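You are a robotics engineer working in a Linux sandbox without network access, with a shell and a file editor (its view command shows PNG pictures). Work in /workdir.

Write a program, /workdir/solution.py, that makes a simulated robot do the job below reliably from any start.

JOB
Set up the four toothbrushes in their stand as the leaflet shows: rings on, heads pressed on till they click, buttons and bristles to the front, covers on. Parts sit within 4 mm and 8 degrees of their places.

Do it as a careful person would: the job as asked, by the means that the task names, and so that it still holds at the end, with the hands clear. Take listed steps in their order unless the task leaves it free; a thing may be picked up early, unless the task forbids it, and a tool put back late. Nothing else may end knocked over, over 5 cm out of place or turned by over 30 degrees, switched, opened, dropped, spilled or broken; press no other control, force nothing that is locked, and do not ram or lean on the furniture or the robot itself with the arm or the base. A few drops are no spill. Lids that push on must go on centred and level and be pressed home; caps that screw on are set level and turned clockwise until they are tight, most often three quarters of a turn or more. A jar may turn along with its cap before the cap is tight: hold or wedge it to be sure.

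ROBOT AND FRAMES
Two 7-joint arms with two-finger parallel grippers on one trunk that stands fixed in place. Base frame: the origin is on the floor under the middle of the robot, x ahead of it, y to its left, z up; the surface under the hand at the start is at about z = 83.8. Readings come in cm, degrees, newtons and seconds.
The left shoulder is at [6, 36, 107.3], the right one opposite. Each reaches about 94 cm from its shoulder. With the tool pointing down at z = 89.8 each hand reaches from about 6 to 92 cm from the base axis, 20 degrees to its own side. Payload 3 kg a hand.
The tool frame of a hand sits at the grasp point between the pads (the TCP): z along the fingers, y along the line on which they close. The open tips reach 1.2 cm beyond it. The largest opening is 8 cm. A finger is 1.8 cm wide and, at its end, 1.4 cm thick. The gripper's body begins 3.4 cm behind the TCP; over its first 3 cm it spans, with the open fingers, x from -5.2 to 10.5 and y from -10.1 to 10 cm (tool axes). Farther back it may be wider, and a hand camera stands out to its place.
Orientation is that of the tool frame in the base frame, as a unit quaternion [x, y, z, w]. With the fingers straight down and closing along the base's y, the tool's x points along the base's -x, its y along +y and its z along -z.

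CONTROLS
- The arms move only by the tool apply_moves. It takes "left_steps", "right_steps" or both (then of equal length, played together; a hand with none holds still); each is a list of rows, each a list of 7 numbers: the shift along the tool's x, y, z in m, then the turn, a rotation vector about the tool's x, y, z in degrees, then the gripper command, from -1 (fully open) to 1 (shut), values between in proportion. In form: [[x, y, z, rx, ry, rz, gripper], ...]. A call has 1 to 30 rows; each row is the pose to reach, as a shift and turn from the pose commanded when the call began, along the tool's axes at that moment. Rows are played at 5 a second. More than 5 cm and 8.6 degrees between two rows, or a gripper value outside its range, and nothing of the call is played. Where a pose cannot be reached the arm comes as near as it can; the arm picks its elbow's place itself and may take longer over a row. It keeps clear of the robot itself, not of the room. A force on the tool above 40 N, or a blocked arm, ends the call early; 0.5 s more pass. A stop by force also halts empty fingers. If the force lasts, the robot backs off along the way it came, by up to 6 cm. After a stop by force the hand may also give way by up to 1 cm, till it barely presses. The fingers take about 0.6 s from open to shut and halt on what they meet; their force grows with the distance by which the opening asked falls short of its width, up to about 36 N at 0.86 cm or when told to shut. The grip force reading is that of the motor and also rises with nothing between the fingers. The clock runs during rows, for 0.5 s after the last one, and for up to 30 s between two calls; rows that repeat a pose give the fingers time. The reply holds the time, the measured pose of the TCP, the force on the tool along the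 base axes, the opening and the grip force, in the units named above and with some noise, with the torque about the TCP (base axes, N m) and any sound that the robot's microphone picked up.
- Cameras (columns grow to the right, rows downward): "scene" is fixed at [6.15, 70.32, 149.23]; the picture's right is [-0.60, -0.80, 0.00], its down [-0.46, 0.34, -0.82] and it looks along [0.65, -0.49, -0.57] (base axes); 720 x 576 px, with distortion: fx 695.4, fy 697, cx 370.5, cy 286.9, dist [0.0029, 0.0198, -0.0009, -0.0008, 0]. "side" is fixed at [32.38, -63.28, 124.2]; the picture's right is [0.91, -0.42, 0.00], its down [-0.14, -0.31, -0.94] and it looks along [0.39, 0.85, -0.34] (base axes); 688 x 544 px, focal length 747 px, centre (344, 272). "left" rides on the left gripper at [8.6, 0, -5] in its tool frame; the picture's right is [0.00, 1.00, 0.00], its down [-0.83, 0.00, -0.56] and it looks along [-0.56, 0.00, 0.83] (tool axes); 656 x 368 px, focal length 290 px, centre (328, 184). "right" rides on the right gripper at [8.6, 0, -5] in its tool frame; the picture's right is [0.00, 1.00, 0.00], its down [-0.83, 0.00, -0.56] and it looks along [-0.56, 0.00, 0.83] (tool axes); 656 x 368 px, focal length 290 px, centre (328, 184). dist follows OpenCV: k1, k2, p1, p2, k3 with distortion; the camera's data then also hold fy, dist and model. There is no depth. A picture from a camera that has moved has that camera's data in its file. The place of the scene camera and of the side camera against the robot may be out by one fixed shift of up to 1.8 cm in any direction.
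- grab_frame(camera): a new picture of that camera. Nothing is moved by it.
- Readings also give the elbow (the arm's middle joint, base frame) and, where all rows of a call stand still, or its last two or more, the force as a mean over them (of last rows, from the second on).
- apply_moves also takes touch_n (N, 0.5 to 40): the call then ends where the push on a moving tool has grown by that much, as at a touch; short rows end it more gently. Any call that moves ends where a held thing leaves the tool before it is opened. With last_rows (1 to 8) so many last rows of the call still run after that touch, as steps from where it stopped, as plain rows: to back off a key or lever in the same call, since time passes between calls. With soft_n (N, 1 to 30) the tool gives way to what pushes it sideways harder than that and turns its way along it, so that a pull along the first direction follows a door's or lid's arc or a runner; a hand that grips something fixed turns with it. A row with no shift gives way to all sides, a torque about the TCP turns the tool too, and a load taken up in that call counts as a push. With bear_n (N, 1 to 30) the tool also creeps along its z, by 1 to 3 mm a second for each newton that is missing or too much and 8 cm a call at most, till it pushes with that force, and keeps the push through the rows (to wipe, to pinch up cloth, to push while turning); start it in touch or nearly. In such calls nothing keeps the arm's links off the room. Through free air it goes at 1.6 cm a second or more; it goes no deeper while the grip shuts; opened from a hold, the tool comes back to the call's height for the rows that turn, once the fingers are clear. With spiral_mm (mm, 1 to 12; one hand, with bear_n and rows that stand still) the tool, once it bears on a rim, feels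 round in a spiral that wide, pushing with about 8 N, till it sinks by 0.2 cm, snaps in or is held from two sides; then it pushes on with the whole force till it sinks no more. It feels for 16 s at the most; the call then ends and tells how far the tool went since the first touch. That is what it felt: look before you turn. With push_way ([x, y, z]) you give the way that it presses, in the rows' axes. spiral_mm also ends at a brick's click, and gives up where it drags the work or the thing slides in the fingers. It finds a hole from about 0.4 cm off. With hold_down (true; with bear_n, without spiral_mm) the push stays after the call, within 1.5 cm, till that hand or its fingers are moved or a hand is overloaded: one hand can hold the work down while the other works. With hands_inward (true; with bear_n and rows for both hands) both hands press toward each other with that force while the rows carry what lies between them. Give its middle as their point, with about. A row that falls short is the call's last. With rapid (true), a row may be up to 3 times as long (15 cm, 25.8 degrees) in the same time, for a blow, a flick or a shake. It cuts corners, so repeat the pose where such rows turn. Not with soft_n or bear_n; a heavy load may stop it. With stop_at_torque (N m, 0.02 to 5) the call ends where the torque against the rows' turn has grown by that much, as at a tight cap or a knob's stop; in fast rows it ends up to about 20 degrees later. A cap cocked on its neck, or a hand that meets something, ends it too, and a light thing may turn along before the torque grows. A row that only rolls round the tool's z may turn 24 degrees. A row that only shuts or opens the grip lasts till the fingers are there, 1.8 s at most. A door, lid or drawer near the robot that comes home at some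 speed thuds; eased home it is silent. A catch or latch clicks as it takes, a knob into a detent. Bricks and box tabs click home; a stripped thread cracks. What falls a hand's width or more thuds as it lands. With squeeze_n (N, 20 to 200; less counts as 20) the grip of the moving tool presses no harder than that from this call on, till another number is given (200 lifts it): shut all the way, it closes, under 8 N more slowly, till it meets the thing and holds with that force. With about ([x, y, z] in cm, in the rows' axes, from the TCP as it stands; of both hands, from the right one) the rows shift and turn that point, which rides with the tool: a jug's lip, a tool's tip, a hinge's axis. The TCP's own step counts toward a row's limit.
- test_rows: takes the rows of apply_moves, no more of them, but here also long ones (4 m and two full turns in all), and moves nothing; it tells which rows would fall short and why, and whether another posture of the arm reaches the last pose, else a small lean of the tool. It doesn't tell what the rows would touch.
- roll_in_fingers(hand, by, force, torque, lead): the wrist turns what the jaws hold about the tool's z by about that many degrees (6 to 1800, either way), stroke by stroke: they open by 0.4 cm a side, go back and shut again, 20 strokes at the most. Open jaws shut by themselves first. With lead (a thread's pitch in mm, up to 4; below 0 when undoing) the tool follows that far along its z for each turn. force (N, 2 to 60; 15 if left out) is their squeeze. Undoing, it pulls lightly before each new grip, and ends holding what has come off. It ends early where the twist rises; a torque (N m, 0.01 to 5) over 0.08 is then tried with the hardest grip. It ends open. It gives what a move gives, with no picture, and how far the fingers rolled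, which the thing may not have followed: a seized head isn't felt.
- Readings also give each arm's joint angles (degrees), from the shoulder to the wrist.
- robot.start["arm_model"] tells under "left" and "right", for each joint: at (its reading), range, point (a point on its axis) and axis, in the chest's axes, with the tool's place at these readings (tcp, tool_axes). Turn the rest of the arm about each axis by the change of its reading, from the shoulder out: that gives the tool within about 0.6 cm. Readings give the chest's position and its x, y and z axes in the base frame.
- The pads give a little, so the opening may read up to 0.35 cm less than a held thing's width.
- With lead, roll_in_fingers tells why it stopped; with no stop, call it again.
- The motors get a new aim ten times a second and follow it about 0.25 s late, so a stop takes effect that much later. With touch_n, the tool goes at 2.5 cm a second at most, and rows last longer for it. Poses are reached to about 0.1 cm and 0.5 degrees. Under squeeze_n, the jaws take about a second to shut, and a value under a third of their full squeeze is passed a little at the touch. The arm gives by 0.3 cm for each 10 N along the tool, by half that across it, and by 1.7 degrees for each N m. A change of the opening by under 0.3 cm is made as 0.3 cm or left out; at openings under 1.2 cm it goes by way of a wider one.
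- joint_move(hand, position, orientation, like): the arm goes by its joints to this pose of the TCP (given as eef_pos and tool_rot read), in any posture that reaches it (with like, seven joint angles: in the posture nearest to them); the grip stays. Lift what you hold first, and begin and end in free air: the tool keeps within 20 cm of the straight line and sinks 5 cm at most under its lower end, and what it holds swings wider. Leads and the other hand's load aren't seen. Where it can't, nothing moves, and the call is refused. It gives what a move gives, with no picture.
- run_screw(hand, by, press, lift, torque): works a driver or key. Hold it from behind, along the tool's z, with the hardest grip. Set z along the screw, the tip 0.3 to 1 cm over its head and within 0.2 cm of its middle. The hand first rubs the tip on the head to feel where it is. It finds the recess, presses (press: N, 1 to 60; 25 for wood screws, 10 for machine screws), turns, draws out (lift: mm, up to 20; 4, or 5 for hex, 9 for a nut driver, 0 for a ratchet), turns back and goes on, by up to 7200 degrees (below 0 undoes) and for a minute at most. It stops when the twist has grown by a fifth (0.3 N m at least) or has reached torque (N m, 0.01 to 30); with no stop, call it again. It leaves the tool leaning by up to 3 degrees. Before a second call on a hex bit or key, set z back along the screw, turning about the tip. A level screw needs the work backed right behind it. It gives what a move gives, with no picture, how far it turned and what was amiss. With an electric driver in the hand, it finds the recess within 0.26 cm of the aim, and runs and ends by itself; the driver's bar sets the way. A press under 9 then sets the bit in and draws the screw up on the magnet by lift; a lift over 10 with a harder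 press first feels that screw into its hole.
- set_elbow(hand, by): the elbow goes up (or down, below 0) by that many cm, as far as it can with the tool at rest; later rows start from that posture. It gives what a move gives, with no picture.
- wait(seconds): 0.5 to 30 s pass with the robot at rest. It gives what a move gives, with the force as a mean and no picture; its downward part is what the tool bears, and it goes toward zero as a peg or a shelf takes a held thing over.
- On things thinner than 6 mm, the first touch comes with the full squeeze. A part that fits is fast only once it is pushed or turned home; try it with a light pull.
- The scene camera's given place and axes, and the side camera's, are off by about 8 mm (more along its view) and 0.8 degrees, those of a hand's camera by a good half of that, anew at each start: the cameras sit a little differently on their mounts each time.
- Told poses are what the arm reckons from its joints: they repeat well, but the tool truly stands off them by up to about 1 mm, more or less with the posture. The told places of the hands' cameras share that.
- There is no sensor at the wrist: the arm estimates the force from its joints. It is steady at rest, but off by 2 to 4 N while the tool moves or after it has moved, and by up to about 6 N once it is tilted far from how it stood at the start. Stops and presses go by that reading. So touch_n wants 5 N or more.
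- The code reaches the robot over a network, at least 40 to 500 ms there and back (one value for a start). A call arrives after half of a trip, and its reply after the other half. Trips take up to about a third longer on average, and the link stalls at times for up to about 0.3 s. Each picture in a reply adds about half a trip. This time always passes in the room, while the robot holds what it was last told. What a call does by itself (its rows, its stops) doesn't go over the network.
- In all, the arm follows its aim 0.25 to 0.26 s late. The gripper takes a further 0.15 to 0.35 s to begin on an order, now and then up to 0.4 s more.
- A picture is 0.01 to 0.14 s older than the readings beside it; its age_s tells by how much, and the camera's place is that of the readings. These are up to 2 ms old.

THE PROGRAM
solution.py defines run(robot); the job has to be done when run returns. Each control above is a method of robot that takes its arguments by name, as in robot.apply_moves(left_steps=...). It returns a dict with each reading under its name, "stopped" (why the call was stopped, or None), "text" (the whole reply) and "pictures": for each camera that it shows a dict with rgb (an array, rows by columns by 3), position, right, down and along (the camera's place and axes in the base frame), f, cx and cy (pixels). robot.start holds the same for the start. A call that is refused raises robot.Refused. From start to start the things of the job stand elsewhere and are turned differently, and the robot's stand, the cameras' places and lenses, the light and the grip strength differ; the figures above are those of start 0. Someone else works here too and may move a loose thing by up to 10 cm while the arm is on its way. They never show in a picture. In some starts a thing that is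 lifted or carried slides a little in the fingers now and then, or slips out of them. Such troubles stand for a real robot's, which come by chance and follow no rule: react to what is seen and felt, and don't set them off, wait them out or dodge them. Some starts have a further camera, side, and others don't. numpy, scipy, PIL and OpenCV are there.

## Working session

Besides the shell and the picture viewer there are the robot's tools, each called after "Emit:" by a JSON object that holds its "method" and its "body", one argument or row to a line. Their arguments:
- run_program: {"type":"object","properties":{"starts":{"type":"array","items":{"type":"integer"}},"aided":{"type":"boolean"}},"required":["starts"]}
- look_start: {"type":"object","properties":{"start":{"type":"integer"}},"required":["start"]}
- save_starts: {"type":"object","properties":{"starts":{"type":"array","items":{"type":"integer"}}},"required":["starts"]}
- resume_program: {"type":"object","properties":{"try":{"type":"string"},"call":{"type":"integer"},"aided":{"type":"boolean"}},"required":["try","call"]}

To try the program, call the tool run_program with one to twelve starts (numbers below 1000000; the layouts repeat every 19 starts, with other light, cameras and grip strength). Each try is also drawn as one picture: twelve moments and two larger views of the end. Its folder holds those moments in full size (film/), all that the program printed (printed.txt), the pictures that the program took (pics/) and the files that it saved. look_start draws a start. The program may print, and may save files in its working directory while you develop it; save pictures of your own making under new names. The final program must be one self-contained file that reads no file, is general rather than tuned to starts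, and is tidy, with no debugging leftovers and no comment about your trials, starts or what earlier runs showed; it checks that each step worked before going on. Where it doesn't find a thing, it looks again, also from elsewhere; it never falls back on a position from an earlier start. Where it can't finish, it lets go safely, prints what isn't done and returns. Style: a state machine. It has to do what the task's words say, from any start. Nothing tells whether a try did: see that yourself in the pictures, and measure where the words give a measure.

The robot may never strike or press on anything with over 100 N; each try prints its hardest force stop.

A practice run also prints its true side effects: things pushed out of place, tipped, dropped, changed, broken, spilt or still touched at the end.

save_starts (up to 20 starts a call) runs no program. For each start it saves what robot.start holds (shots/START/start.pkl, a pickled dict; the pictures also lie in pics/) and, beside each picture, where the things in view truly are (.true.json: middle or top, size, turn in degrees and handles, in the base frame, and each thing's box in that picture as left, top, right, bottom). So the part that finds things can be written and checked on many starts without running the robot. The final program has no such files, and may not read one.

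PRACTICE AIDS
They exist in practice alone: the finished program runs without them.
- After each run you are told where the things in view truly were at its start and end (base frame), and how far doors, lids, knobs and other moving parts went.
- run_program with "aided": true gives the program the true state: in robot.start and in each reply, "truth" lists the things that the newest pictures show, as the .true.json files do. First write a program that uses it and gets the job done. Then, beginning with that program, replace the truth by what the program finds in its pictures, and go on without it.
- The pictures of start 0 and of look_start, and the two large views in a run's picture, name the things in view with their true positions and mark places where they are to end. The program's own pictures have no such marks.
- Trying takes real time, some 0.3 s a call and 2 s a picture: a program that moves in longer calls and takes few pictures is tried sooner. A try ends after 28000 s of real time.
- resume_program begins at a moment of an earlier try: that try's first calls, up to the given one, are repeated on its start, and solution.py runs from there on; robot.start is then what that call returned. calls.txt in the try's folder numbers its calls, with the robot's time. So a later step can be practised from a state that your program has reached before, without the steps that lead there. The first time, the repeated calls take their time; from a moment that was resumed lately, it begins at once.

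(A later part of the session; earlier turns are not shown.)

```bash
cd /workdir && cat src/00_head.py src/10_shapes.py src/20_vision.py
```

```text
"""Sets up four electric toothbrushes in their stand: handles, rings, heads, covers.

Lengths are in cm and angles in degrees. Poses are 4 x 4 matrices. The frame of a part has
its origin in the middle of its foot, z up its axis and x towards its front.
"""
import collections
import copy
import dataclasses
import functools
import itertools
import math

import cv2
import numpy as np
from scipy.optimize import least_squares, linear_sum_assignment
from scipy.sparse import coo_matrix, csgraph
from scipy.spatial import ConvexHull, KDTree
from scipy.spatial.transform import Rotation

UP = np.array([0.0, 0.0, 1.0])


# --------------------------------------------------------------------------- poses

def pose(position=(0, 0, 0), rotation=None):
    result = np.eye(4)
    result[:3, 3] = position
    if rotation is not None:
        result[:3, :3] = rotation
    return result


def turn(vector):
    return Rotation.from_rotvec(vector, degrees=True).as_matrix()


def turn_vector(rotation):
    return Rotation.from_matrix(rotation[:3, :3]).as_rotvec(degrees=True)


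def upright(position, yaw=0.0):
    return pose(position, turn(UP * yaw))


def inverse(frame):
    return pose(-frame[:3, :3].T @ frame[:3, 3], frame[:3, :3].T)


def apply(frame, points):
    return np.asarray(points, float) @ frame[:3, :3].T + frame[:3, 3]


def shifted(frame, by):
    return pose(frame[:3, 3] + by, frame[:3, :3])


def raised(frame, by):
    return shifted(frame, UP * by)


def spun(frame, angle):
    """The pose turned about the upright line through its origin."""
    return pose(frame[:3, 3], turn(UP * angle) @ frame[:3, :3])


def norm(vector):
    return np.linalg.norm(vector, axis=-1)


def wrap(angle, period=360.0):
    return (angle + period / 2) % period - period / 2


def bearing(vector):
    return math.degrees(math.atan2(vector[1], vector[0]))


def angle_between(first, second):
    return math.degrees(math.atan2(norm(np.cross(first, second)), first @ second))


def heading(angle):
    return np.array([math.cos(math.radians(angle)), math.sin(math.radians(angle)), 0.0])


def yaw_of(frame):
    return bearing(frame[:3, 0])


def fallen(frame):
    return frame[2, 2] < 0.75


def levelled(frame, height=0.0):
    """The upright pose that has the same yaw, and the same point at this height up its axis."""
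    return upright(apply(frame, (0, 0, height)) - UP * height, yaw_of(frame))


def apart(first, second):
    """Distance and angle between two poses."""
    return norm(first[:3, 3] - second[:3, 3]), norm(turn_vector(inverse(first) @ second))


def tool_pose(position, azimuth, pitch=0.0):
    """Fingers down, raised by `pitch` towards `azimuth`; the hand's camera is behind them."""
    along = heading(azimuth) * math.sin(math.radians(pitch)) - UP * math.cos(math.radians(pitch))
    closing = heading(azimuth + 90)
    return pose(position, np.column_stack([np.cross(closing, along), closing, along]))


def ramp(value, low, high):
    return np.clip((value - low) / (high - low), 0.0, 1.0)


# --------------------------------------------------------------------------- shapes

class Piece:
    """A convex body of one colour. A `skin` is only seen; it is no obstacle."""

    def __init__(self, colour, points, skin=False):
        hull = ConvexHull(points)
        self.colour = colour
        self.skin = skin
        self.points = hull.points[hull.vertices]
        self.planes = np.unique(hull.equations.round(6), axis=0)
        self.middle = (self.points.min(0) + self.points.max(0)) / 2
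        self.half = self.points.max(0) - self.middle
        self.radius = norm(self.points - self.middle).max()
        self.faces = hull.points[hull.simplices]

    def distance(self, points):
        return (points @ self.planes[:, :3].T + self.planes[:, 3]).max(-1)

    def entry(self, eye, rays):
        """How far unit rays from `eye` go till they meet the piece; infinite if they miss."""
        found = np.full(len(rays), np.inf)
        near = norm(np.cross(rays, self.middle - eye)) < self.radius
        if near.any():
            slope = rays[near] @ self.planes[:, :3].T
            slope[np.abs(slope) < 1e-9] = 1e-9
            crossing = -(self.planes[:, :3] @ eye + self.planes[:, 3]) / slope
            first = np.where(slope < 0, crossing, 0.0).max(1)
            last = np.where(slope > 0, crossing, np.inf).min(1)
            found[near] = np.where(first < last, first, np.inf)
        return found

    def surface(self, step):
        """Points all over the piece, about `step` apart."""
        points = [self.points]
        for corners in self.faces:
            count = int(norm(corners - np.roll(corners, 1, 0)).max() / step) + 1
            shares = [(i, j, count - i - j) for i in range(count + 1) for j in range(count + 1 - i)]
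            points.append(np.array(shares) @ corners / count)
        points = np.vstack(points)
        return points[np.unique(np.round(points / (0.6 * step)), axis=0, return_index=True)[1]]


def circle(radius, z=0.0, count=32):
    angles = np.arange(count) * 2 * np.pi / count
    return np.column_stack([radius * np.cos(angles), radius * np.sin(angles), np.full(count, z)])


def lathe(*profile):
    """Round about z, through (height, radius) pairs."""
    return np.vstack([circle(radius, z) for z, radius in profile])


def disc(radius, back, front, y, z):
    """Round about a line along x."""
    return lathe((back, radius), (front, radius))[:, [2, 0, 1]] + [0, y, z]


def box(xs, ys, zs):
    return np.array(list(itertools.product(xs, ys, zs)), float)


def rounded_square(half, corner, z):
    rim = circle(corner, z, 16) @ turn(UP * 11.25).T
    return rim + np.sign(rim) * [half - corner, half - corner, 0]


class Shape:
    """Pieces; the first is the one by whose colour the thing is found."""

    def __init__(self, pieces, step=0.4):
        self.pieces = pieces
        self.solids = [piece for piece in pieces if not piece.skin]
        self.corners = np.vstack([piece.points for piece in self.solids])
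        self.middle = (self.corners.min(0) + self.corners.max(0)) / 2
        self.core = pieces[0].middle
        self.step = step

    def cloud(self):
        return np.vstack([piece.surface(self.step) for piece in self.solids])

    def samples(self):
        """For each colour, some points of the surface that show it, and their normals."""
        groups = {}
        for piece in self.pieces:
            points = piece.surface(piece.radius / 12)
            normals = piece.planes[(points @ piece.planes[:, :3].T + piece.planes[:, 3]).argmax(1), :3]
            bare = np.all([other.distance(points + 0.02 * normals) > 0 for other in self.pieces], axis=0)
            groups.setdefault(piece.colour, []).append(np.hstack([points, normals])[bare])
        groups = {colour: np.vstack(rows) for colour, rows in groups.items() if colour not in ("steel", "mouth")}
        return {colour: np.random.default_rng(0).permutation(rows)[:120].reshape(-1, 2, 3).swapaxes(0, 1)
                for colour, rows in groups.items()}

    def distance(self, points):
        """Least distance of the points from the shape; below 0 where one is inside."""
        least = np.inf
        for piece in self.solids:
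            near = points[(np.abs(points - piece.middle) < piece.half + 2.5).all(1)]
            if len(near):
                least = min(least, piece.distance(near).min())
        return least


TRAY_HEIGHT = 0.8
STAND_HALF, STAND_HEIGHT = (3.5, 10.4), 3.6
HOLE_PITCH, HOLE_PLACES = 5.0, (-7.5, -2.5, 2.5, 7.5)
HOLE_FLOOR = 0.9
SHOULDER = 12.0
COLLAR = 12.8
SHAFT_TIP = 14.9
RING_HEIGHT = 0.72
BRISTLE_HEIGHT = 6.5
COVER_HEIGHT = 2.5
COVER_SEAT = (0.33, 0.0, 5.0)
HANDLE_COLOURS = ("teal", "black", "pink", "purple")
RING_COLOURS = ("yellow", "red", "green", "orange")


def handle_shape(colour):
    return Shape([
        Piece(colour, lathe((0, 1.25), (0.3, 1.31), (10.0, 1.33), (SHOULDER, 1.24))),
        Piece("white", lathe((SHOULDER, 0.75), (COLLAR, 0.75))),
        Piece("steel", lathe((COLLAR, 0.23), (14.55, 0.23), (SHAFT_TIP, 0.14))),
        Piece("button", disc(0.49, 1.1, 1.38, 0, 8.7), skin=True),
        Piece("button", box((1.1, 1.38), (-0.2, 0.2), (5.0, 6.5)), skin=True)])


def ring_shape(colour):
    return Shape([
        Piece(colour, lathe((0, 1.25), (RING_HEIGHT, 1.25))),
        Piece("opening", lathe((RING_HEIGHT - 0.01, 0.82), (RING_HEIGHT + 0.01, 0.82)), skin=True)])


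def head_shape(colour):
    return Shape([
        Piece(colour, disc(0.69, 0.27, 1.04, 0, BRISTLE_HEIGHT)),
        Piece("white", lathe((0, 0.89), (2.2, 0.76), (3.3, 0.42))),
        Piece("white", lathe((3.3, 0.42), (4.4, 0.37))),
        Piece("white", lathe((4.4, 0.37), (5.9, 0.3))),
        Piece("white", disc(0.69, -0.3, 0.27, 0, BRISTLE_HEIGHT))], step=0.3)


def cover_shape(colour):
    return Shape([
        Piece(colour, np.vstack([
            rounded_square(1.11, 0.42, 0), rounded_square(1.14, 0.44, 0.2),
            rounded_square(1.14, 0.44, COVER_HEIGHT - 0.18), rounded_square(1.09, 0.38, COVER_HEIGHT - 0.05),
            rounded_square(0.96, 0.22, COVER_HEIGHT)])),
        Piece("mouth", np.vstack([rounded_square(0.95, 0.25, z) for z in (-0.01, 0.01)]), skin=True)])


def stand_shape(colour):
    pieces = [Piece(colour, box((-3.5, 3.5), (y - 2.9, y + 2.9), (0, STAND_HEIGHT))) for y in HOLE_PLACES]
    for y in HOLE_PLACES:
        mouth = lathe((STAND_HEIGHT, 1.43), (STAND_HEIGHT + 0.01, 1.43)) + [0, y, 0]
        pieces.append(Piece("hole", mouth, skin=True))
    shape = Shape(pieces, step=0.8)
    shape.core = shape.middle
    return shape


@functools.cache
def shape_of(kind, colour):
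    makers = {"handle": handle_shape, "ring": ring_shape, "head": head_shape, "cover": cover_shape,
              "stand": stand_shape}
    return makers[kind](colour)


@functools.cache
def post_shape(radius, height):
    return Shape([Piece("wood", lathe((0, radius), (height, radius))[::2])], step=0.5)


FINGER_TIP = 1.2
HAND_BODY = [
    Piece("hand", np.vstack([box((-2.2, 2.2), (-9.7, 9.7), (-3.4,)),
                             box((-2.7, 2.7), (-10.2, 10.2), (-4.2,)),
                             box((-3.2, 3.2), (-10.3, 10.3), (-10.0,))])),
    Piece("hand", box((-5.2, -2.5), (-3.5, 3.5), (-9.0, -4.4))),
    Piece("hand", np.vstack([box((7.2, 11.2), (-1.7, 1.7), (-8.2, -6.0)),
                             box((8.6, 10.0), (-1.7, 1.7), (-4.3,))])),
    Piece("hand", np.vstack([box((3.0,), (-1, 1), (-10.0, -8.0)), box((8.0,), (-1, 1), (-8.0, -6.0))])),
    Piece("hand", lathe((-26.0, 6.5), (-10.0, 6.5))[::2])]
HAND_CORNERS = np.vstack([piece.points for piece in HAND_BODY])


@functools.cache
def gripper_shape(gap, margin=0.0):
    """The hand at this opening, in the tool frame, with fingers stouter by `margin`."""
    half, wide = gap / 2, 0.9 + margin
    pad = box((-wide, wide), (half - margin, half + 1.4 + margin), (-0.65 - margin, FINGER_TIP + margin))
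    shank = np.vstack([box((-wide, wide), (half + 0.7 - margin, half + 1.5 + margin), (-0.65,)),
                       box((-wide - 0.15, wide + 0.15), (half + 1.6 - margin, half + 2.7 + margin), (-2.3,))])
    root = box((-wide - 0.15, wide + 0.15), (half + 1.1, half + 2.7 + margin), (-3.5, -2.3))
    fingers = [Piece("hand", part * [1, side, 1]) for side in (-1, 1) for part in (pad, shank, root)]
    return Shape(fingers + HAND_BODY)

# --------------------------------------------------------------------------- pictures

# colour: middle hue, hue tolerance, least saturation
HUES = {
    "teal": (174, 24, 0.30), "purple": (277, 24, 0.35), "pink": (334, 16, 0.22),
    "red": (0, 15, 0.48), "orange": (22, 12, 0.52), "yellow": (56, 10, 0.42),
    "green": (122, 28, 0.32), "blue": (213, 20, 0.25), "bristle": (213, 20, 0.45),
    "tray": (40, 9, 0.18),
}


def likeness(colour, rgb):
    """0 to 1: how well balanced pixels (the counter is grey at 0.5) match a colour."""
    hsv = cv2.cvtColor(np.ascontiguousarray(rgb, np.float32).reshape(-1, 1, 3), cv2.COLOR_RGB2HSV)
    hue, saturation, value = np.moveaxis(hsv.reshape(rgb.shape), -1, 0)
    if colour in HUES:
        middle, tolerance, least = HUES[colour]
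        if colour == "orange":
            middle = middle + 8 * ramp(value, 0.35, 0.55) * ramp(saturation, 0.35, 0.65)
        if colour in RING_COLOURS:  # glare makes their tops pale
            least = least * (1 - 0.45 * ramp(value, 0.52, 0.64))
        if colour == "yellow":
            tolerance = tolerance + 10 * ramp(saturation, 0.62, 0.78)
        return (ramp(np.abs(wrap(hue - middle)) / tolerance, 1.0, 0.6)
                * ramp(saturation, 0.8 * least, 1.15 * least) * ramp(value, 0.05, 0.12))
    if colour == "black":
        return ramp(value, 0.26, 0.16)
    if colour == "button":
        return ramp(saturation, 0.34, 0.22) * ramp(value, 0.2, 0.32)
    if colour == "white":
        return ramp(saturation, 0.40, 0.22) * ramp(value, 0.12, 0.25)
    if colour == "counter":
        return ramp(saturation, 0.2, 0.1)
    if colour == "steel":
        return ramp(saturation, 0.5, 0.3)
    return np.ones_like(value)


def blueness(rgb):
    return (rgb[..., 2] - rgb[..., 0]) / (rgb[..., 2] + rgb[..., 0] + 0.05)


def grain(rgb):
    """How speckled a picture is round each pixel: about 0.045 on the counter, 0.01 on smooth things and edges."""
    light = cv2.GaussianBlur(rgb.mean(2), (0, 0), 0.5)
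    return np.sqrt(np.abs(cv2.cornerMinEigenVal(light, 3))) / (light + 0.05)


class Camera:
    """What is known of a hand's camera: its error on the mount and its colour cast."""

    def __init__(self):
        self.error = np.zeros(6)
        self.gain = np.full(3, 1 / 290.0)


class View:
    """One picture of a hand's camera, with the tool's pose and opening at that moment.

    `load` is the shape and pose of a held part that is in the way.
    """

    def __init__(self, picture, camera, tool, gap, load=None):
        axes = np.column_stack([picture["right"], picture["down"], picture["along"]])
        self.told = pose(picture["position"], Rotation.from_matrix(axes).as_matrix())
        self.picture = picture
        self.raw = picture["rgb"]
        self.focal = picture["f"]
        self.centre = np.array([picture["cx"], picture["cy"]]) - 0.5
        self.size = np.array(self.raw.shape[1::-1])
        self.camera = camera
        self.tool = tool
        self.gap = round(gap, 1)
        self.load = load
        self.refresh()

    def refresh(self):
        self.place()
        self.rgb = (self.raw * self.camera.gain).astype(np.float32)
        self._maps = {}

    def place(self):
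        self.frame = self.told @ pose(self.camera.error[:3], turn(self.camera.error[3:]))
        self.eye = self.frame[:3, 3]

    def project(self, points):
        """Pixels and depths of points."""
        local = (np.asarray(points, float) - self.eye) @ self.frame[:3, :3]
        depth = local[..., 2]
        return local[..., :2] / np.maximum(depth, 0.01)[..., None] * self.focal + self.centre, depth
< truncated lines 404-438 >
...elf._maps, "free": self.free() & self.outside(hulls)}
        return view

    def colour_map(self, colour):
        if colour not in self._maps:
            self._maps[colour] = likeness(colour, self.rgb)
            if colour == "white":
                self._maps[colour] *= ramp(grain(self.rgb), 0.03, 0.015) * (1 - self.colour_map("tray"))
            if colour == "counter":
                self._maps[colour] *= ramp(grain(self.rgb), 0.01, 0.02)
        return self._maps[colour]

    def look_up(self, image, points):
        """Values of `image` where the points show, and whether they are in sight."""
        pixels, depth = self.project(points)
        seen = self.within(pixels) & (depth > 2)
        column, row = np.moveaxis(np.where(seen[..., None], pixels + 0.5, 0).astype(int), -1, 0)
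        return image[row, column], seen & (self.free()[row, column] > 0)

    def top_view(self, image, grid, z):
        """`image` redrawn on a level grid at height z, and where that is in sight."""
        points = np.dstack([grid, np.full(grid.shape[:2], z)])
        pixels, depth = self.project(points)
        pixels = pixels.astype(np.float32)
        seen = cv2.remap(self.free(), pixels, None, cv2.INTER_NEAREST) > 0
        seen &= self.within(pixels) & (depth > 2) & (norm(points - self.eye) < 48)
        return cv2.remap(image, pixels, None, cv2.INTER_LINEAR), seen


STATED_COUNTER_HEIGHT = 83.8
WORK_AREA = ((50.0, 98.0), (-55.0, 85.0))


@functools.cache
def level_grid(step, area=WORK_AREA):
    return np.dstack(np.meshgrid(np.arange(*area[0], step), np.arange(*area[1], step), indexing="ij"))


# --------------------------------------------------------------------------- calibration

def triangulate(views):
    """Points of the room that show alike in two of the views."""
    sift, matcher, found = cv2.SIFT_create(2500), cv2.BFMatcher(), []
    features = [sift.detectAndCompute(cv2.cvtColor(view.raw, cv2.COLOR_RGB2GRAY), view.free()) for view in views]
    for (a, (keys_a, looks_a)), (b, (keys_b, looks_b)) in itertools.combinations(zip(views, features), 2):
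        if min(len(keys_a), len(keys_b)) < 10 or not 4 < norm(a.eye - b.eye) < 32:
            continue
        pairs = [best for best, second in matcher.knnMatch(looks_a, looks_b, k=2)
                 if best.distance < 0.75 * second.distance]
        if not pairs:
            continue
        rays_a = a.rays(np.array([keys_a[pair.queryIdx].pt for pair in pairs]))
        rays_b = b.rays(np.array([keys_b[pair.trainIdx].pt for pair in pairs]))
        across = np.cross(rays_a, rays_b)
        sine = np.maximum(norm(across), 1e-6)
        along = (np.cross(b.eye - a.eye, rays_b) * across).sum(1) / sine ** 2
        miss = np.abs(across @ (b.eye - a.eye)) / sine
        good = (sine > 0.12) & (along > 8) & (along < 60) & (miss < 1.0)
        found.append(a.eye + rays_a[good] * along[good, None])
    return np.vstack(found + [np.zeros((0, 3))])


def counter_matches(views, height, reach):
    """Patches of the counter seen in two views: rows of view, view, pixel, pixel."""
    step, half = 0.08, 14
    grid = level_grid(step)
    textures, sights = [], []
    for view in views:
        texture, seen = view.top_view(view.raw.mean(2, dtype=np.float32), grid, height)
        textures.append(cv2.GaussianBlur(texture, (0, 0), 1) - cv2.GaussianBlur(texture, (0, 0), 5))
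        sights.append(cv2.erode(seen.astype(np.uint8), np.ones((2 * half + 1,) * 2)))
    rows, wide = [], half + reach
    for i, j in itertools.combinations(range(len(views)), 2):
        for a, b in np.argwhere((sights[i] & sights[j])[wide:-wide:20, wide:-wide:20]) * 20 + wide:
            patch = textures[i][a - half:a + half + 1, b - half:b + half + 1]
            if np.median(np.abs(patch)) < 1.5:
                continue
            fits = cv2.matchTemplate(textures[j][a - wide:a + wide + 1, b - wide:b + wide + 1], patch,
                                     cv2.TM_CCOEFF_NORMED)
            r, c = np.unravel_index(fits.argmax(), fits.shape)
            if fits[r, c] < 0.72 or min(r, c) == 0 or max(r, c) == 2 * reach:
                continue
            before, after = fits[[r - 1, r], [c, c - 1]], fits[[r + 1, r], [c, c + 1]]
            bend = before + after - 2 * fits[r, c]
            if bend.max() < -0.03:
                moved = grid[a, b] + step * (np.array([r, c]) - reach + 0.5 * (before - after) / bend)
                rows.append([i, j, *views[i].project([*grid[a, b], height])[0],
                             *views[j].project([*moved, height])[0]])
    return np.array(rows).reshape(-1, 6)


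def calibrate(views):
    """Finds the camera's error and colour cast from the counter's grain.

    Returns points on the counter, or None if the views have too little of it in common.
    """
    camera = views[0].camera
    heights = triangulate(views)[:, 2]
    heights = heights[np.abs(heights - views[0].eye[2] + 30) < 20]
    if len(heights) < 20:
        return None
    crowd = np.abs(heights[:, None] - heights) < 1.0
    state = np.append(camera.error, np.median(heights[crowd[crowd.sum(1).argmax()]]))

    def landings(state):
        camera.error = state[:6]
        first, second = np.zeros((2, len(rows), 3))
        for index, view in enumerate(views):
            view.place()
            first[rows[:, 0] == index] = view.on_level(rows[rows[:, 0] == index, 2:4], state[6])
            second[rows[:, 1] == index] = view.on_level(rows[rows[:, 1] == index, 4:6], state[6])
        return first, second

    def misfit(free, fixed):
        first, second = landings(np.append(free, fixed))
        return np.concatenate([(first - second)[:, :2].ravel(), 0.02 * free[:6]])

    for reach, scale in ((24, 0.1), (8, 0.04), (3, 0.03)):
        rows = counter_matches(views, state[6], reach)
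        if len(rows) < 60:
            return None
        state = least_squares(misfit, state, loss="cauchy", f_scale=scale, args=([],)).x
        landings(state)
    if abs(state[6] - STATED_COUNTER_HEIGHT) < 0.4:
        state[6] = STATED_COUNTER_HEIGHT
        state[:6] = least_squares(misfit, state[:6], loss="cauchy", f_scale=0.03, args=(state[6:],)).x
    first, second = landings(state)
    good = norm(first - second) < 0.08
    if good.sum() < 60:
        return None
    colours = []
    for index, view in enumerate(views):
        column, row = rows[good & (rows[:, 0] == index), 2:4].astype(int).T
        colours.append(cv2.blur(view.raw, (7, 7))[row, column].astype(float))
    colours = np.vstack(colours)
    cast = np.median(colours / colours.mean(1, keepdims=True), axis=0)
    camera.gain = 0.5 / (cast * np.median(colours.mean(1)))
    for view in views:
        view.refresh()
    return first[good]


# --------------------------------------------------------------------------- fitting shapes to pictures

def first_hits(view, pixels, bodies):
    """For each pixel the body and the piece that it shows (-1 for none), and the distance."""
    rays = view.rays(pixels)
    body_hit, piece_hit = np.full((2, len(rays)), -1)
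    distance = np.full(len(rays), np.inf)
    for number, (shape, frame) in enumerate(bodies):
        eye, local = apply(inverse(frame), view.eye), rays @ frame[:3, :3]
        for index, piece in enumerate(shape.pieces):
            entry = piece.entry(eye, local) if piece.distance(eye) > 0 else distance
            nearer = entry < distance
            body_hit[nearer], piece_hit[nearer], distance[nearer] = number, index, entry[nearer]
    return body_hit, piece_hit, distance


def outline(view, shape, frame, others, spacing=2.5):
    """The shape's visible edges: points in its frame, pixels, outward normals, colour on each side."""
    found = []
    for index, piece in enumerate(shape.pieces):
        pixels, depth = view.project(apply(frame, piece.points))
        if depth.min() < 2:
            continue
        corners = cv2.convexHull(pixels.astype(np.float32), returnPoints=False)[:, 0]
        sides = pixels[np.roll(corners, -1)] - pixels[corners]
        lengths = np.maximum(norm(sides), 1e-6)
        ends = np.cumsum(lengths)
        marks = np.arange(spacing / 2, ends[-1], max(spacing, ends[-1] / 200))
        side = np.searchsorted(ends, marks)
        share = (1 - (ends[side] - marks) / lengths[side])[:, None]
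        points = piece.points[corners[side]] * (1 - share) + piece.points[np.roll(corners, -1)[side]] * share
        normals = sides[side][:, ::-1] * [1, -1] / lengths[side, None]
        normals *= np.sign(((pixels[corners[side]] - pixels.mean(0)) * normals).sum(1))[:, None]
        found.append(np.column_stack([points, normals, np.full(len(side), index)]))
    found = np.vstack(found + [np.zeros((0, 6))])
    pixels, _ = view.project(apply(frame, found[:, :3]))
    inside = view.within(pixels, 4)
    found, pixels = found[inside], pixels[inside]
    points, normals, owner = found[:, :3], found[:, 3:5], found[:, 5].astype(int)
    bodies = [(shape, frame), (gripper_shape(view.gap, 0.12), view.tool), *others]
    body, piece, distance = first_hits(view, np.vstack([pixels - 1.2 * normals, pixels + 1.5 * normals]), bodies)
    colours = np.array([piece.colour for piece in shape.pieces] + [""])
    shown = np.where(body == 0, colours[np.where(body == 0, piece, -1)], "")
    count = len(points)
    hidden = (body[count:] > 0) & (distance[count:] < norm(apply(frame, points) - view.eye) - 0.3)
    keep = (shown[:count] == colours[owner]) & (shown[count:] != colours[owner]) & ~hidden
    return points[keep], pixels[keep], normals[keep], colours[owner][keep], shown[count:][keep]


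def edge_candidates(view, pixels, normals, inner, outer, reach):
    """The three likeliest edges along each normal: offsets in pixels, and weights."""
    steps = np.arange(-reach - 3, reach + 4)
    tangents = normals[:, ::-1] * [-1, 1]
    line = pixels[:, None] + steps[None, :, None] * normals[:, None]
    profile = np.mean([cv2.remap(view.rgb, (line + k * tangents[:, None]).astype(np.float32), None,
                                 cv2.INTER_LINEAR, borderMode=cv2.BORDER_REPLICATE) for k in (-1, 0, 1)], axis=0)
    change = profile[:, 2:] - profile[:, :-2]
    light = change.mean(2)
    slope = np.sqrt(light ** 2 + ((change - light[..., None]) ** 2).sum(2))
    left, middle, right = slope[:, 1:-3], slope[:, 2:-2], slope[:, 3:-1]
    within, beyond = profile[:, 1:-5], profile[:, 5:-1]
    weight = np.where((middle >= left) & (middle > right), middle / (middle + 0.08), 0.0)
    for colour, around in set(zip(inner, outer)):
        mine = (inner == colour) & (outer == around)
        if colour == "hole":
            gate = ramp(beyond[mine].mean(2) - within[mine].mean(2), 0.0, 0.08)
        elif colour == "opening":
            gate = likeness(around, beyond[mine]) * ramp(beyond[mine].max(2) - within[mine].max(2), -0.05, 0.1)
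        elif colour == "mouth":
            gate = ramp(middle[mine] / (within[mine].mean(2) + beyond[mine].mean(2) + 0.05), 0.04, 0.1)
        elif colour == "blue":
            gate = (ramp(blueness(within[mine]) - blueness(beyond[mine]), 0.02, 0.12)
                    * ramp(blueness(within[mine]), -0.12, 0.0) * ramp(blueness(beyond[mine]), 0.22, 0.1))
        else:
            gate = likeness(colour, within[mine])
            if colour in HUES or colour == "black":
                gate = gate * (1 - 0.9 * likeness(colour, beyond[mine]))
            elif around in HUES:
                gate = gate * likeness(around, beyond[mine])
        weight[mine] *= gate
    offset = steps[3:-3] + 0.5 * (left - right) / np.minimum(left + right - 2 * middle, -1e-6)
    best = np.argsort(-weight, axis=1)[:, :3]
    weight = np.take_along_axis(weight, best, 1)
    return np.where(weight > 0, np.take_along_axis(offset, best, 1), 0.0), weight


class Fit:
    """A fitted pose. `support` is the share of its edges that the pictures bear out."""

    def __init__(self, frame, borne_out, colours):
        self.frame = frame
        self.borne_out = borne_out
        self.colours = colours
        self.count = len(borne_out)
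        self.support = self.support_of(*set(colours) - {"opening", "mouth"})
        self.score = 0.0

    def support_of(self, *colours):
        mine = np.isin(self.colours, colours)
        return float(self.borne_out[mine].mean()) if mine.sum() >= 8 else 0.0


class Doubt:
    """How far off a pose may be: shifts along and turns about the axes of the frame `about`."""

    def __init__(self, about, shifts, turns):
        self.about = about
        self.sizes = np.array([*shifts, *turns], float)


def fit(shape, guess, views, doubt, others=(), reach=0.35):
    """Moves a shape from `guess` onto its edges in the views.

    `others` are (shape, pose) pairs that may hide it. `reach` is how far edges are sought at first.
    """
    firmness = np.diag(1 / np.append(doubt.sizes, 0.3) ** 2)
    state = np.zeros(7)

    def frame_at(state):
        return doubt.about @ pose(state[:3], turn(state[3:6])) @ inverse(doubt.about) @ guess

    for share in (1.0, 0.5, 0.25, 0.0):
        frame, lines = frame_at(state), []
        for view in views:
            hiding = [*others, view.load] if view.load else others
            points, pixels, normals, inner, outer = outline(view, shape, frame, hiding)
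            if not len(points):
                continue
            spots = apply(frame, points)
            depth = view.project(spots)[1]
            width = int(np.clip(share * reach * view.focal / np.median(depth), 2, 30))
            across = np.column_stack([normals, -((pixels - view.centre) * normals).sum(1) / view.focal])
            by_shift = across @ view.frame[:3, :3].T @ doubt.about[:3, :3] * (view.focal / depth)[:, None]
            by_turn = np.radians(np.cross(apply(inverse(doubt.about), spots) - state[:3], by_shift))
            lines.append((np.column_stack([by_shift, by_turn, np.ones(len(points))]), inner,
                          np.full(len(points), width), *edge_candidates(view, pixels, normals, inner, outer, width)))
        if not lines:
            return Fit(guess, np.zeros(0), np.zeros(0, str))
        slopes, colours, widths, offsets, weights = (np.concatenate(column) for column in zip(*lines))
        origin = np.append(state[:6], 0.0)
        for narrowing in (0.8, 0.55, 0.4, 0.3, 0.3):
            blur = np.maximum(narrowing * widths, 0.6)[:, None]
            miss = offsets - (slopes @ (state - origin))[:, None]
            pull = weights * np.exp(-0.5 * (miss / blur) ** 2)
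            total = pull.sum(1)
            trust = total / (total + 0.15)
            target = (pull * offsets).sum(1) / np.maximum(total, 1e-9) + slopes @ origin
            information = slopes.T @ (slopes * trust[:, None]) + firmness
            state = np.linalg.solve(information, slopes.T @ (trust * target))
    borne_out = ((np.abs(miss) < 1.0) & (weights > 0.15)).any(1)
    return Fit(frame_at(state), borne_out, colours)
```

```bash
cd /workdir && sed -n 86,128p src/20_vision.py; cat src/25_finding.py
```

```text
    def project(self, points):
        """Pixels and depths of points."""
        local = (np.asarray(points, float) - self.eye) @ self.frame[:3, :3]
        depth = local[..., 2]
        return local[..., :2] / np.maximum(depth, 0.01)[..., None] * self.focal + self.centre, depth

    def rays(self, pixels):
        local = np.concatenate([(pixels - self.centre) / self.focal, np.ones(pixels.shape[:-1] + (1,))], -1)
        return local @ self.frame[:3, :3].T / norm(local)[..., None]

    def on_level(self, pixels, z):
        rays = self.rays(pixels)
        return self.eye + rays * ((z - self.eye[2]) / rays[..., 2])[..., None]

    def within(self, pixels, margin=2):
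        return ((pixels >= margin) & (pixels < self.size - 1 - margin)).all(-1)

    def outside(self, hulls):
        """Mask of the pixels in which none of these convex bodies shows. Each is given by its corners."""
        mask = np.ones(self.raw.shape[:2], np.uint8)
        for points in hulls:
            pixels, depth = self.project(points)
            if depth.max() > 1:
                cv2.fillConvexPoly(mask, cv2.convexHull(pixels.clip(-4000, 4000).astype(np.int32)), 0)
        return mask

    def free(self):
        """Mask of the pixels that the fingers and their load leave free."""
        if "free" not in self._maps:
            bodies = [apply(self.tool, piece.points) for piece in gripper_shape(self.gap, 0.2).pieces[:6]]
            if self.load:
                bodies += [apply(self.load[1], piece.points * [1.25, 1.25, 1]) for piece in self.load[0].solids]
            self._maps["free"] = self.outside(bodies)
        return self._maps["free"]

    def without(self, bodies):
        """A copy in which these bodies, given as (shape, pose) pairs, count as out of sight."""
        view = copy.copy(self)
        hulls = [apply(frame, 1.2 * piece.points - 0.2 * piece.middle) for shape, frame in bodies for piece in shape.solids]
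        view._maps = {**self._maps, "free": self.free() & self.outside(hulls)}
        return view



# --------------------------------------------------------------------------- finding things

def agreement(shape, frames, views):
    """0 to 1 for each of the poses: how well the views show the shape's colours there."""
    turns, places = frames[:, :3, :3].swapaxes(1, 2), frames[:, None, :3, 3]
    scores, weights = [], []
    for colour, (points, normals) in shape.samples.items():
        points, normals = points @ turns + places, normals @ turns
        matched, looked = np.full(len(frames), 1.0), np.full(len(frames), 3.0)
        for view in views:
            image = 1 - view.colour_map(shape.pieces[0].colour) if colour == "opening" else view.colour_map(colour)
            values, seen = view.look_up(image, points)
            sight = view.eye - points
            facing = seen * np.clip(3 * (normals * sight).sum(-1) / norm(sight), 0, 1)
            if colour == "blue":  # a cover is glossy; its sides mirror what is round them
                facing *= ramp(normals[..., 2], 0.3, 0.7)
            matched += (facing * values).sum(1)
            looked += facing.sum(1)
        scores.append(matched / looked)
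        weights.append(1.0 if colour in HUES or colour == "black" or fallen(frames[0]) else 0.3)
    return np.average(scores, axis=0, weights=weights)


def search(shape, guess, views, doubt):
    """The pose within the doubt round `guess` whose colours agree best, and that agreement."""
    chance = np.random.default_rng(0)
    states = np.zeros((1, 6))
    for share in (1.0, 0.5, 0.25, 0.12):
        states = np.vstack([states, chance.choice(states, 110) + share * doubt.sizes * chance.normal(size=(110, 6))])
        moves = np.tile(np.eye(4), (len(states), 1, 1))
        moves[:, :3, :3], moves[:, :3, 3] = turn(states[:, 3:]), states[:, :3]
        frames = doubt.about @ moves @ inverse(doubt.about) @ guess
        scores = agreement(shape, frames, views)
        best = np.argsort(0.002 * norm(states / doubt.sizes) ** 2 - scores)[:8]
        states = states[best]
    return frames[best[0]], scores[best[0]]


def views_of(point, views, most=4):
    """The nearest views that have the point in sight."""
    showing = [view for view in views if view.within(view.project(point)[0], 12) and view.project(point)[1] > 4]
    return sorted(showing, key=lambda view: norm(view.eye - point))[:most]


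def resting(shape, shift, yaw, lift=0.03, lean=0.3):
    """Gives the doubt about a pose of a thing that rests on something level."""
    return lambda frame: Doubt(pose(apply(frame, shape.core)), (shift, shift, lift), (lean, lean, yaw))


def lying(shape, shift, swing):
    """Gives the doubt about a pose of a long part that lies, and may have rolled."""
    return lambda frame: Doubt(frame @ pose((0, 0, shape.middle[2])), (shift,) * 3, (swing, swing, 3 * swing))


def locate(shape, guesses, views, others, doubt_at):
    """The best fit of a shape near one of the guesses; its `score` also weighs the colours.

    `doubt_at` gives the doubt about a guess.
    """
    views = views_of(apply(guesses[0], shape.core), views)
    guesses = [guesses[index] for index in np.argsort(-agreement(shape, np.array(guesses), views))[:12]]
    rough = sorted((search(shape, guess, views, doubt_at(guess)) for guess in guesses), key=lambda found: -found[1])
    best = Fit(guesses[0], np.zeros(0), np.zeros(0, str))
    for frame, agreed in rough:
        if agreed > max(0.4, rough[0][1] - 0.15):
            doubt = doubt_at(frame)
            narrowed = Doubt(doubt.about, np.minimum(doubt.sizes[:3], 0.3), np.minimum(doubt.sizes[3:], 10))
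            found = fit(shape, frame, views, narrowed, others)
            found.score = found.borne_out.sum() / max(found.count, 30) * agreement(shape, found.frame[None], views)[0]
            best = max(best, found, key=lambda found: found.score)
    return best


GRID_STEP = 0.25


def level_mean(views, images, z):
    """The mean over the views of what their images show at each cell of the level grid."""
    tops = [view.top_view(image, level_grid(GRID_STEP), z) for view, image in zip(views, images)]
    return sum(top * seen for top, seen in tops) / (sum(seen.astype(np.float32) for _, seen in tops) + 0.3)


def peaks(votes, count, least, spacing):
    """Places of the level grid with the most votes."""
    grid, votes, found = level_grid(GRID_STEP), votes.copy(), []
    while len(found) < count and votes.max() > least:
        found.append(grid[np.unravel_index(votes.argmax(), votes.shape)])
        votes[norm(grid - found[-1]) < spacing] = 0
    return found


def blurred(image, width):
    return cv2.GaussianBlur(image, (0, 0), width / GRID_STEP)


def displaced(image, by):
    return np.roll(image, np.round(by[:2] / GRID_STEP).astype(int), (0, 1))


def surroundings(image, radius):
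    """For each cell of the level grid, the values at twelve places round it, from the least up."""
    return np.sort([displaced(image, radius * heading(angle)) for angle in range(0, 360, 30)], axis=0)


def colour_votes(views, colour, heights, width):
    images = [view.colour_map(colour) for view in views]
    votes = np.prod([blurred(level_mean(views, images, z), width) for z in heights], axis=0) ** (1 / len(heights))
    return votes - blurred(votes, 3.0)


def round_kernel(width):
    return cv2.getStructuringElement(cv2.MORPH_ELLIPSE, (int(width / GRID_STEP) + 1,) * 2)


def distances(mask):
    """For each cell of the level grid, how far it is inside the mask."""
    return cv2.distanceTransform(mask.astype(np.uint8), cv2.DIST_L2, 5) * GRID_STEP


def cell_of(points):
    grid = level_grid(GRID_STEP)
    cells = np.round((np.asarray(points)[..., :2] - grid[0, 0]) / GRID_STEP).astype(int)
    return tuple(np.moveaxis(np.clip(cells, 0, np.array(grid.shape[:2]) - 1), -1, 0))


class Ground:
    """The counter: its height, the x of its front edge, where it is bare and where trays lie on it."""

    def __init__(self):
        self.points = np.zeros((0, 3))
        self.height = STATED_COUNTER_HEIGHT
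        self.edge = WORK_AREA[0][0]
        self.off_tray = self.bare = np.zeros(level_grid(GRID_STEP).shape[:2])

    def add_points(self, points):
        self.points = np.vstack([self.points, points])
        self.height = float(np.median(self.points[:, 2]))
        self.edge = np.percentile(self.points[:, 0], 1.5) - 0.5

    def map_out(self, views):
        def shown(colour, z):
            share = blurred(level_mean(views, [view.colour_map(colour) for view in views], z), 0.4)
            return (share > 0.45) & (level_grid(GRID_STEP)[..., 0] > self.edge)

        trays = np.zeros(self.bare.shape, np.uint8)
        patches = cv2.morphologyEx(shown("tray", self.height + TRAY_HEIGHT).astype(np.uint8), cv2.MORPH_OPEN, round_kernel(1))
        patches = cv2.morphologyEx(patches, cv2.MORPH_CLOSE, round_kernel(6))  # over what lies across a tray
        for contour in cv2.findContours(patches, cv2.RETR_EXTERNAL, cv2.CHAIN_APPROX_SIMPLE)[0]:
            if cv2.contourArea(contour) * GRID_STEP ** 2 > 40:
                cv2.fillConvexPoly(trays, np.round(cv2.boxPoints(cv2.minAreaRect(contour))).astype(int), 1)
        self.off_tray = distances(trays == 0)
        self.bare = distances(shown("counter", self.height) & (trays == 0))

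    def level(self, points, margin=0.0):
        """The height of the ground at points; that of a tray if one lies within the margin."""
        return self.height + TRAY_HEIGHT * (self.off_tray[cell_of(points)] <= margin)

    def under(self, points, margin):
        """How far the ground lies under the lowest of the points."""
        return (points[:, 2] - self.level(points, margin)).min()


def read_labels(frame, views):
    """For the stand at this pose: how much each label shows each handle's and each ring's colour."""
    patch = box((3.5,), (-1.6, -1.3, 1.3, 1.6), (1.2, 1.8, 2.4))
    dot = box((3.5,), (-0.3, 0, 0.3), (1.5, 1.8, 2.1))
    shown = np.zeros((2, 4, 4))
    for view in views:
        if apply(inverse(frame), view.eye)[0] > 7:
            for row, (points, colours) in enumerate(((patch, HANDLE_COLOURS), (dot, RING_COLOURS))):
                for (slot, y), (index, colour) in itertools.product(enumerate(HOLE_PLACES), enumerate(colours)):
                    values, seen = view.look_up(view.colour_map(colour), apply(frame, points + [0, y, 0]))
                    shown[row, slot, index] = max(shown[row, slot, index], (values * seen).mean())
    return shown


def label_match(shown):
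    return np.mean([table[linear_sum_assignment(-table)] for table in shown])


def find_stand(views, counter, guesses, others):
    """The stand's pose, by its row of holes or else from the guesses; None if it doesn't show."""
    light = level_mean(views, [np.minimum(view.rgb.mean(2), 0.8) for view in views], counter + STAND_HEIGHT)
    holes = np.clip(surroundings(blurred(light, 0.2), 2.1)[2] - blurred(light, 0.6), 0, 0.2)
    yaws = np.arange(0, 180, 2)
    rows = np.array([sum(displaced(holes, y * heading(yaw + 90)) for y in HOLE_PLACES) for yaw in yaws])
    for place in peaks(rows.max(0), 3, 0.1, 3.0):
        guesses = [*guesses, upright([*place, counter], yaws[rows.argmax(0)[cell_of(place)]])]
    shape, best, best_score = shape_of("stand", "white"), None, 0.0
    while guesses:
        guess, *guesses = guesses
        near = views_of(guess[:3, 3], views)
        found = fit(shape, guess, near, resting(shape, 0.5, 4)(guess), others(guess), reach=0.6)
        for frame in (found.frame, found.frame @ upright((0, 0, 0), 180)):
            labels = label_match(read_labels(frame, views))
            if found.support > 0.45 and labels > 0.3 and found.support + labels > best_score + 0.01:
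                best, best_score = frame, found.support + labels
                guesses += [frame @ pose((0, way * HOLE_PITCH, 0)) for way in (-1, 1)]  # it may be out by a hole
    return best


def find_backdrop(points, counter, behind):
    """The leaflet's plane, as a normal towards the robot and an offset; it lies beyond x = `behind`."""
    points = points[(points[:, 2] > counter + 1.5) & (points[:, 0] > behind)]
    chance, best = np.random.default_rng(0), []
    for _ in range(600 if len(points) > 20 else 0):
        a, b, c = points[chance.choice(len(points), 3, replace=False)]
        normal = np.cross(b - a, c - a)
        normal = -np.sign(normal[0]) * normal / max(norm(normal), 1e-6)
        near = points[np.abs((points - a) @ normal) < 0.5]
        if normal[0] < -0.6 and 0 < normal[2] < 0.75 and len(near) > len(best):
            best = near
    if len(best) < 20:
        normal = np.array([-0.9, 0.0, 0.436])
        return normal, -normal @ [behind + 5, 0, counter]
    normal = np.linalg.svd(best - best.mean(0), full_matrices=False)[2][2]
    normal *= -np.sign(normal[0])
    return normal, -normal @ best.mean(0)


# kind: heights at which its colour shows when it stands, its width, yaws to try, least score
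LOOKS = {
    "handle": ((3.5, 6, 8.5, 11), 0.7, range(0, 360, 45), 0.25),
    "ring": ((0.2,), 0.9, (0,), 0.3),
    "cover": ((2.0,), 0.7, (0, 30, 60), 0.4),
    "head": ((6.2,), 0.4, range(0, 360, 30), 0.35),
}


def turned_round(shape, frame, yaws):
    """The pose turned by each of the angles about the upright line through the shape's core."""
    about = pose(apply(frame, shape.core))
    return [spun(about, yaw) @ inverse(about) @ frame for yaw in yaws]


def standing_places(kind, colour, count, views, ground, stand):
    """Points over which a part's colour shows: on the counter or a tray, then on top of the stand."""
    heights, width = LOOKS[kind][:2]
    votes = colour_votes(views, colour, ground.height + TRAY_HEIGHT + np.array(heights), width)
    for place in peaks(votes, count + 5, 0.06, 2.0):
        yield np.array([*place, ground.level(place)])
    if stand is not None and kind in ("ring", "cover"):
        votes = colour_votes(views, colour, ground.height + STAND_HEIGHT + np.array(heights), width)
        votes[(np.abs((level_grid(GRID_STEP) - stand[:2, 3]) @ stand[:2, :2]) > STAND_HALF).any(-1)] = 0
        for place in peaks(votes, 3, 0.06, 2.0):
            yield np.array([*place, ground.height + STAND_HEIGHT])


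def laid(shape, height, point, direction, ground):
    """The pose of a part that lies with its top towards a direction, and its axis, at this height, over a point.

    It lies on the ground, unless the point is well above that.
    """
    frames = []
    for tilt in range(78, 103, 2):
        frame = upright(point, direction) @ pose(rotation=turn((0, tilt, 0))) @ pose((0, 0, -height))
        frames.append(raised(frame, max(-0.7, -ground.under(apply(frame, shape.corners), 0))))
    return min(frames, key=lambda frame: apply(frame, (0, 0, shape.middle[2]))[2])


def lying_handle_guesses(shape, views, ground):
    """A handle that has fallen over shows as a stripe of its colour."""
    grid = level_grid(GRID_STEP)
    for level in (ground.height + 1.7, ground.height + 3.2):
        votes = np.maximum(colour_votes(views, shape.pieces[0].colour, [level], 0.6), 0)
        for middle in peaks(blurred(votes, 2.0), 3, 0.03, 8.0):
            for _ in range(3):
                near = norm(grid - middle) < 7
                middle = np.average(grid[near], axis=0, weights=votes[near] ** 2 + 1e-9)
            along = np.linalg.eigh(np.cov(grid[near].T, aweights=votes[near] ** 2 + 1e-9))[1][:, 1]
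            yield [laid(shape, SHOULDER / 2, [*middle, level], bearing(way), ground) for way in (along, -along)]


def lying_head_guesses(shape, views, ground):
    """A head that has fallen over shows by its thick end, as a smooth white spot."""
    levels = ground.height + np.arange(1.2, 4.5, 0.8)
    whites = [blurred(level_mean(views, [view.colour_map("white") for view in views], z), 0.35) for z in levels]
    votes = np.array([white - surroundings(white, 1.9)[-4] for white in whites])
    votes[:, level_grid(GRID_STEP)[..., 0] < ground.edge] = 0
    for place in peaks(votes.max(0), 6, 0.25, 3.0):
        point = [*place, levels[votes.argmax(0)[cell_of(place)]]]
        yield [laid(shape, 1.6, point, direction, ground) for direction in range(0, 360, 10)]


def find_standing(kind, colour, count, views, ground, others, stand=None):
    """Poses of up to `count` parts of one kind that stand upright. `stand` is the stand's pose."""
    shape, fits, (yaws, least) = shape_of(kind, colour), [], LOOKS[kind][2:]
    for point in standing_places(kind, colour, count, views, ground, stand):
        guesses = turned_round(shape, pose(point - shape.core * [1, 1, 0]), yaws)
        fits.append(locate(shape, guesses, views, others, resting(shape, 0.4, 4 if kind == "head" else 15)))
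        if len(distinct(fits, count, least + 0.12, shape, others)) == count:
            break
    return distinct(fits, count, least, shape, others)


def find_lying(kind, colour, count, views, ground, others):
    """Poses of up to `count` handles or heads that have fallen over."""
    shape, fits = shape_of(kind, colour), []
    views = [view.without(others) for view in views] if kind == "head" else views
    for frames in (lying_head_guesses if kind == "head" else lying_handle_guesses)(shape, views, ground):
        guesses = [frame @ upright((0, 0, 0), roll) for frame in frames if not lies_in(shape, frame, others, -0.3)
                   for roll in range(0, 360, 60)]
        if guesses:
            fits.append(locate(shape, guesses, views, others, lying(shape, 0.4, 5)))
    if kind == "head":  # its bristles may be hidden, so its outline has to show well
        return distinct([found for found in fits if found.support > 0.72], count, 0.15, shape, others)
    return distinct(fits, count, LOOKS[kind][3], shape, others)


def lies_in(shape, frame, bodies, margin):
    """Whether the shape's axis comes within the margin of one of the bodies."""
    axis = apply(frame, np.linspace(0.4, 1.6, 7)[:, None] * shape.middle)
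    return any(body.distance(apply(inverse(place), axis)) < margin for body, place in bodies)


def distinct(fits, count, least, shape, others):
    """Poses of the best fits that lie neither in each other nor in other things."""
    frames = []
    for found in sorted(fits, key=lambda found: -found.score):
        middle = apply(found.frame, shape.middle)[None]
        bodies = [*others, *((shape, frame) for frame in frames)]
        if found.score > least and all(body.distance(apply(inverse(frame), middle)) > 0.2 for body, frame in bodies):
            frames.append(found.frame)
    return frames[:count]
```

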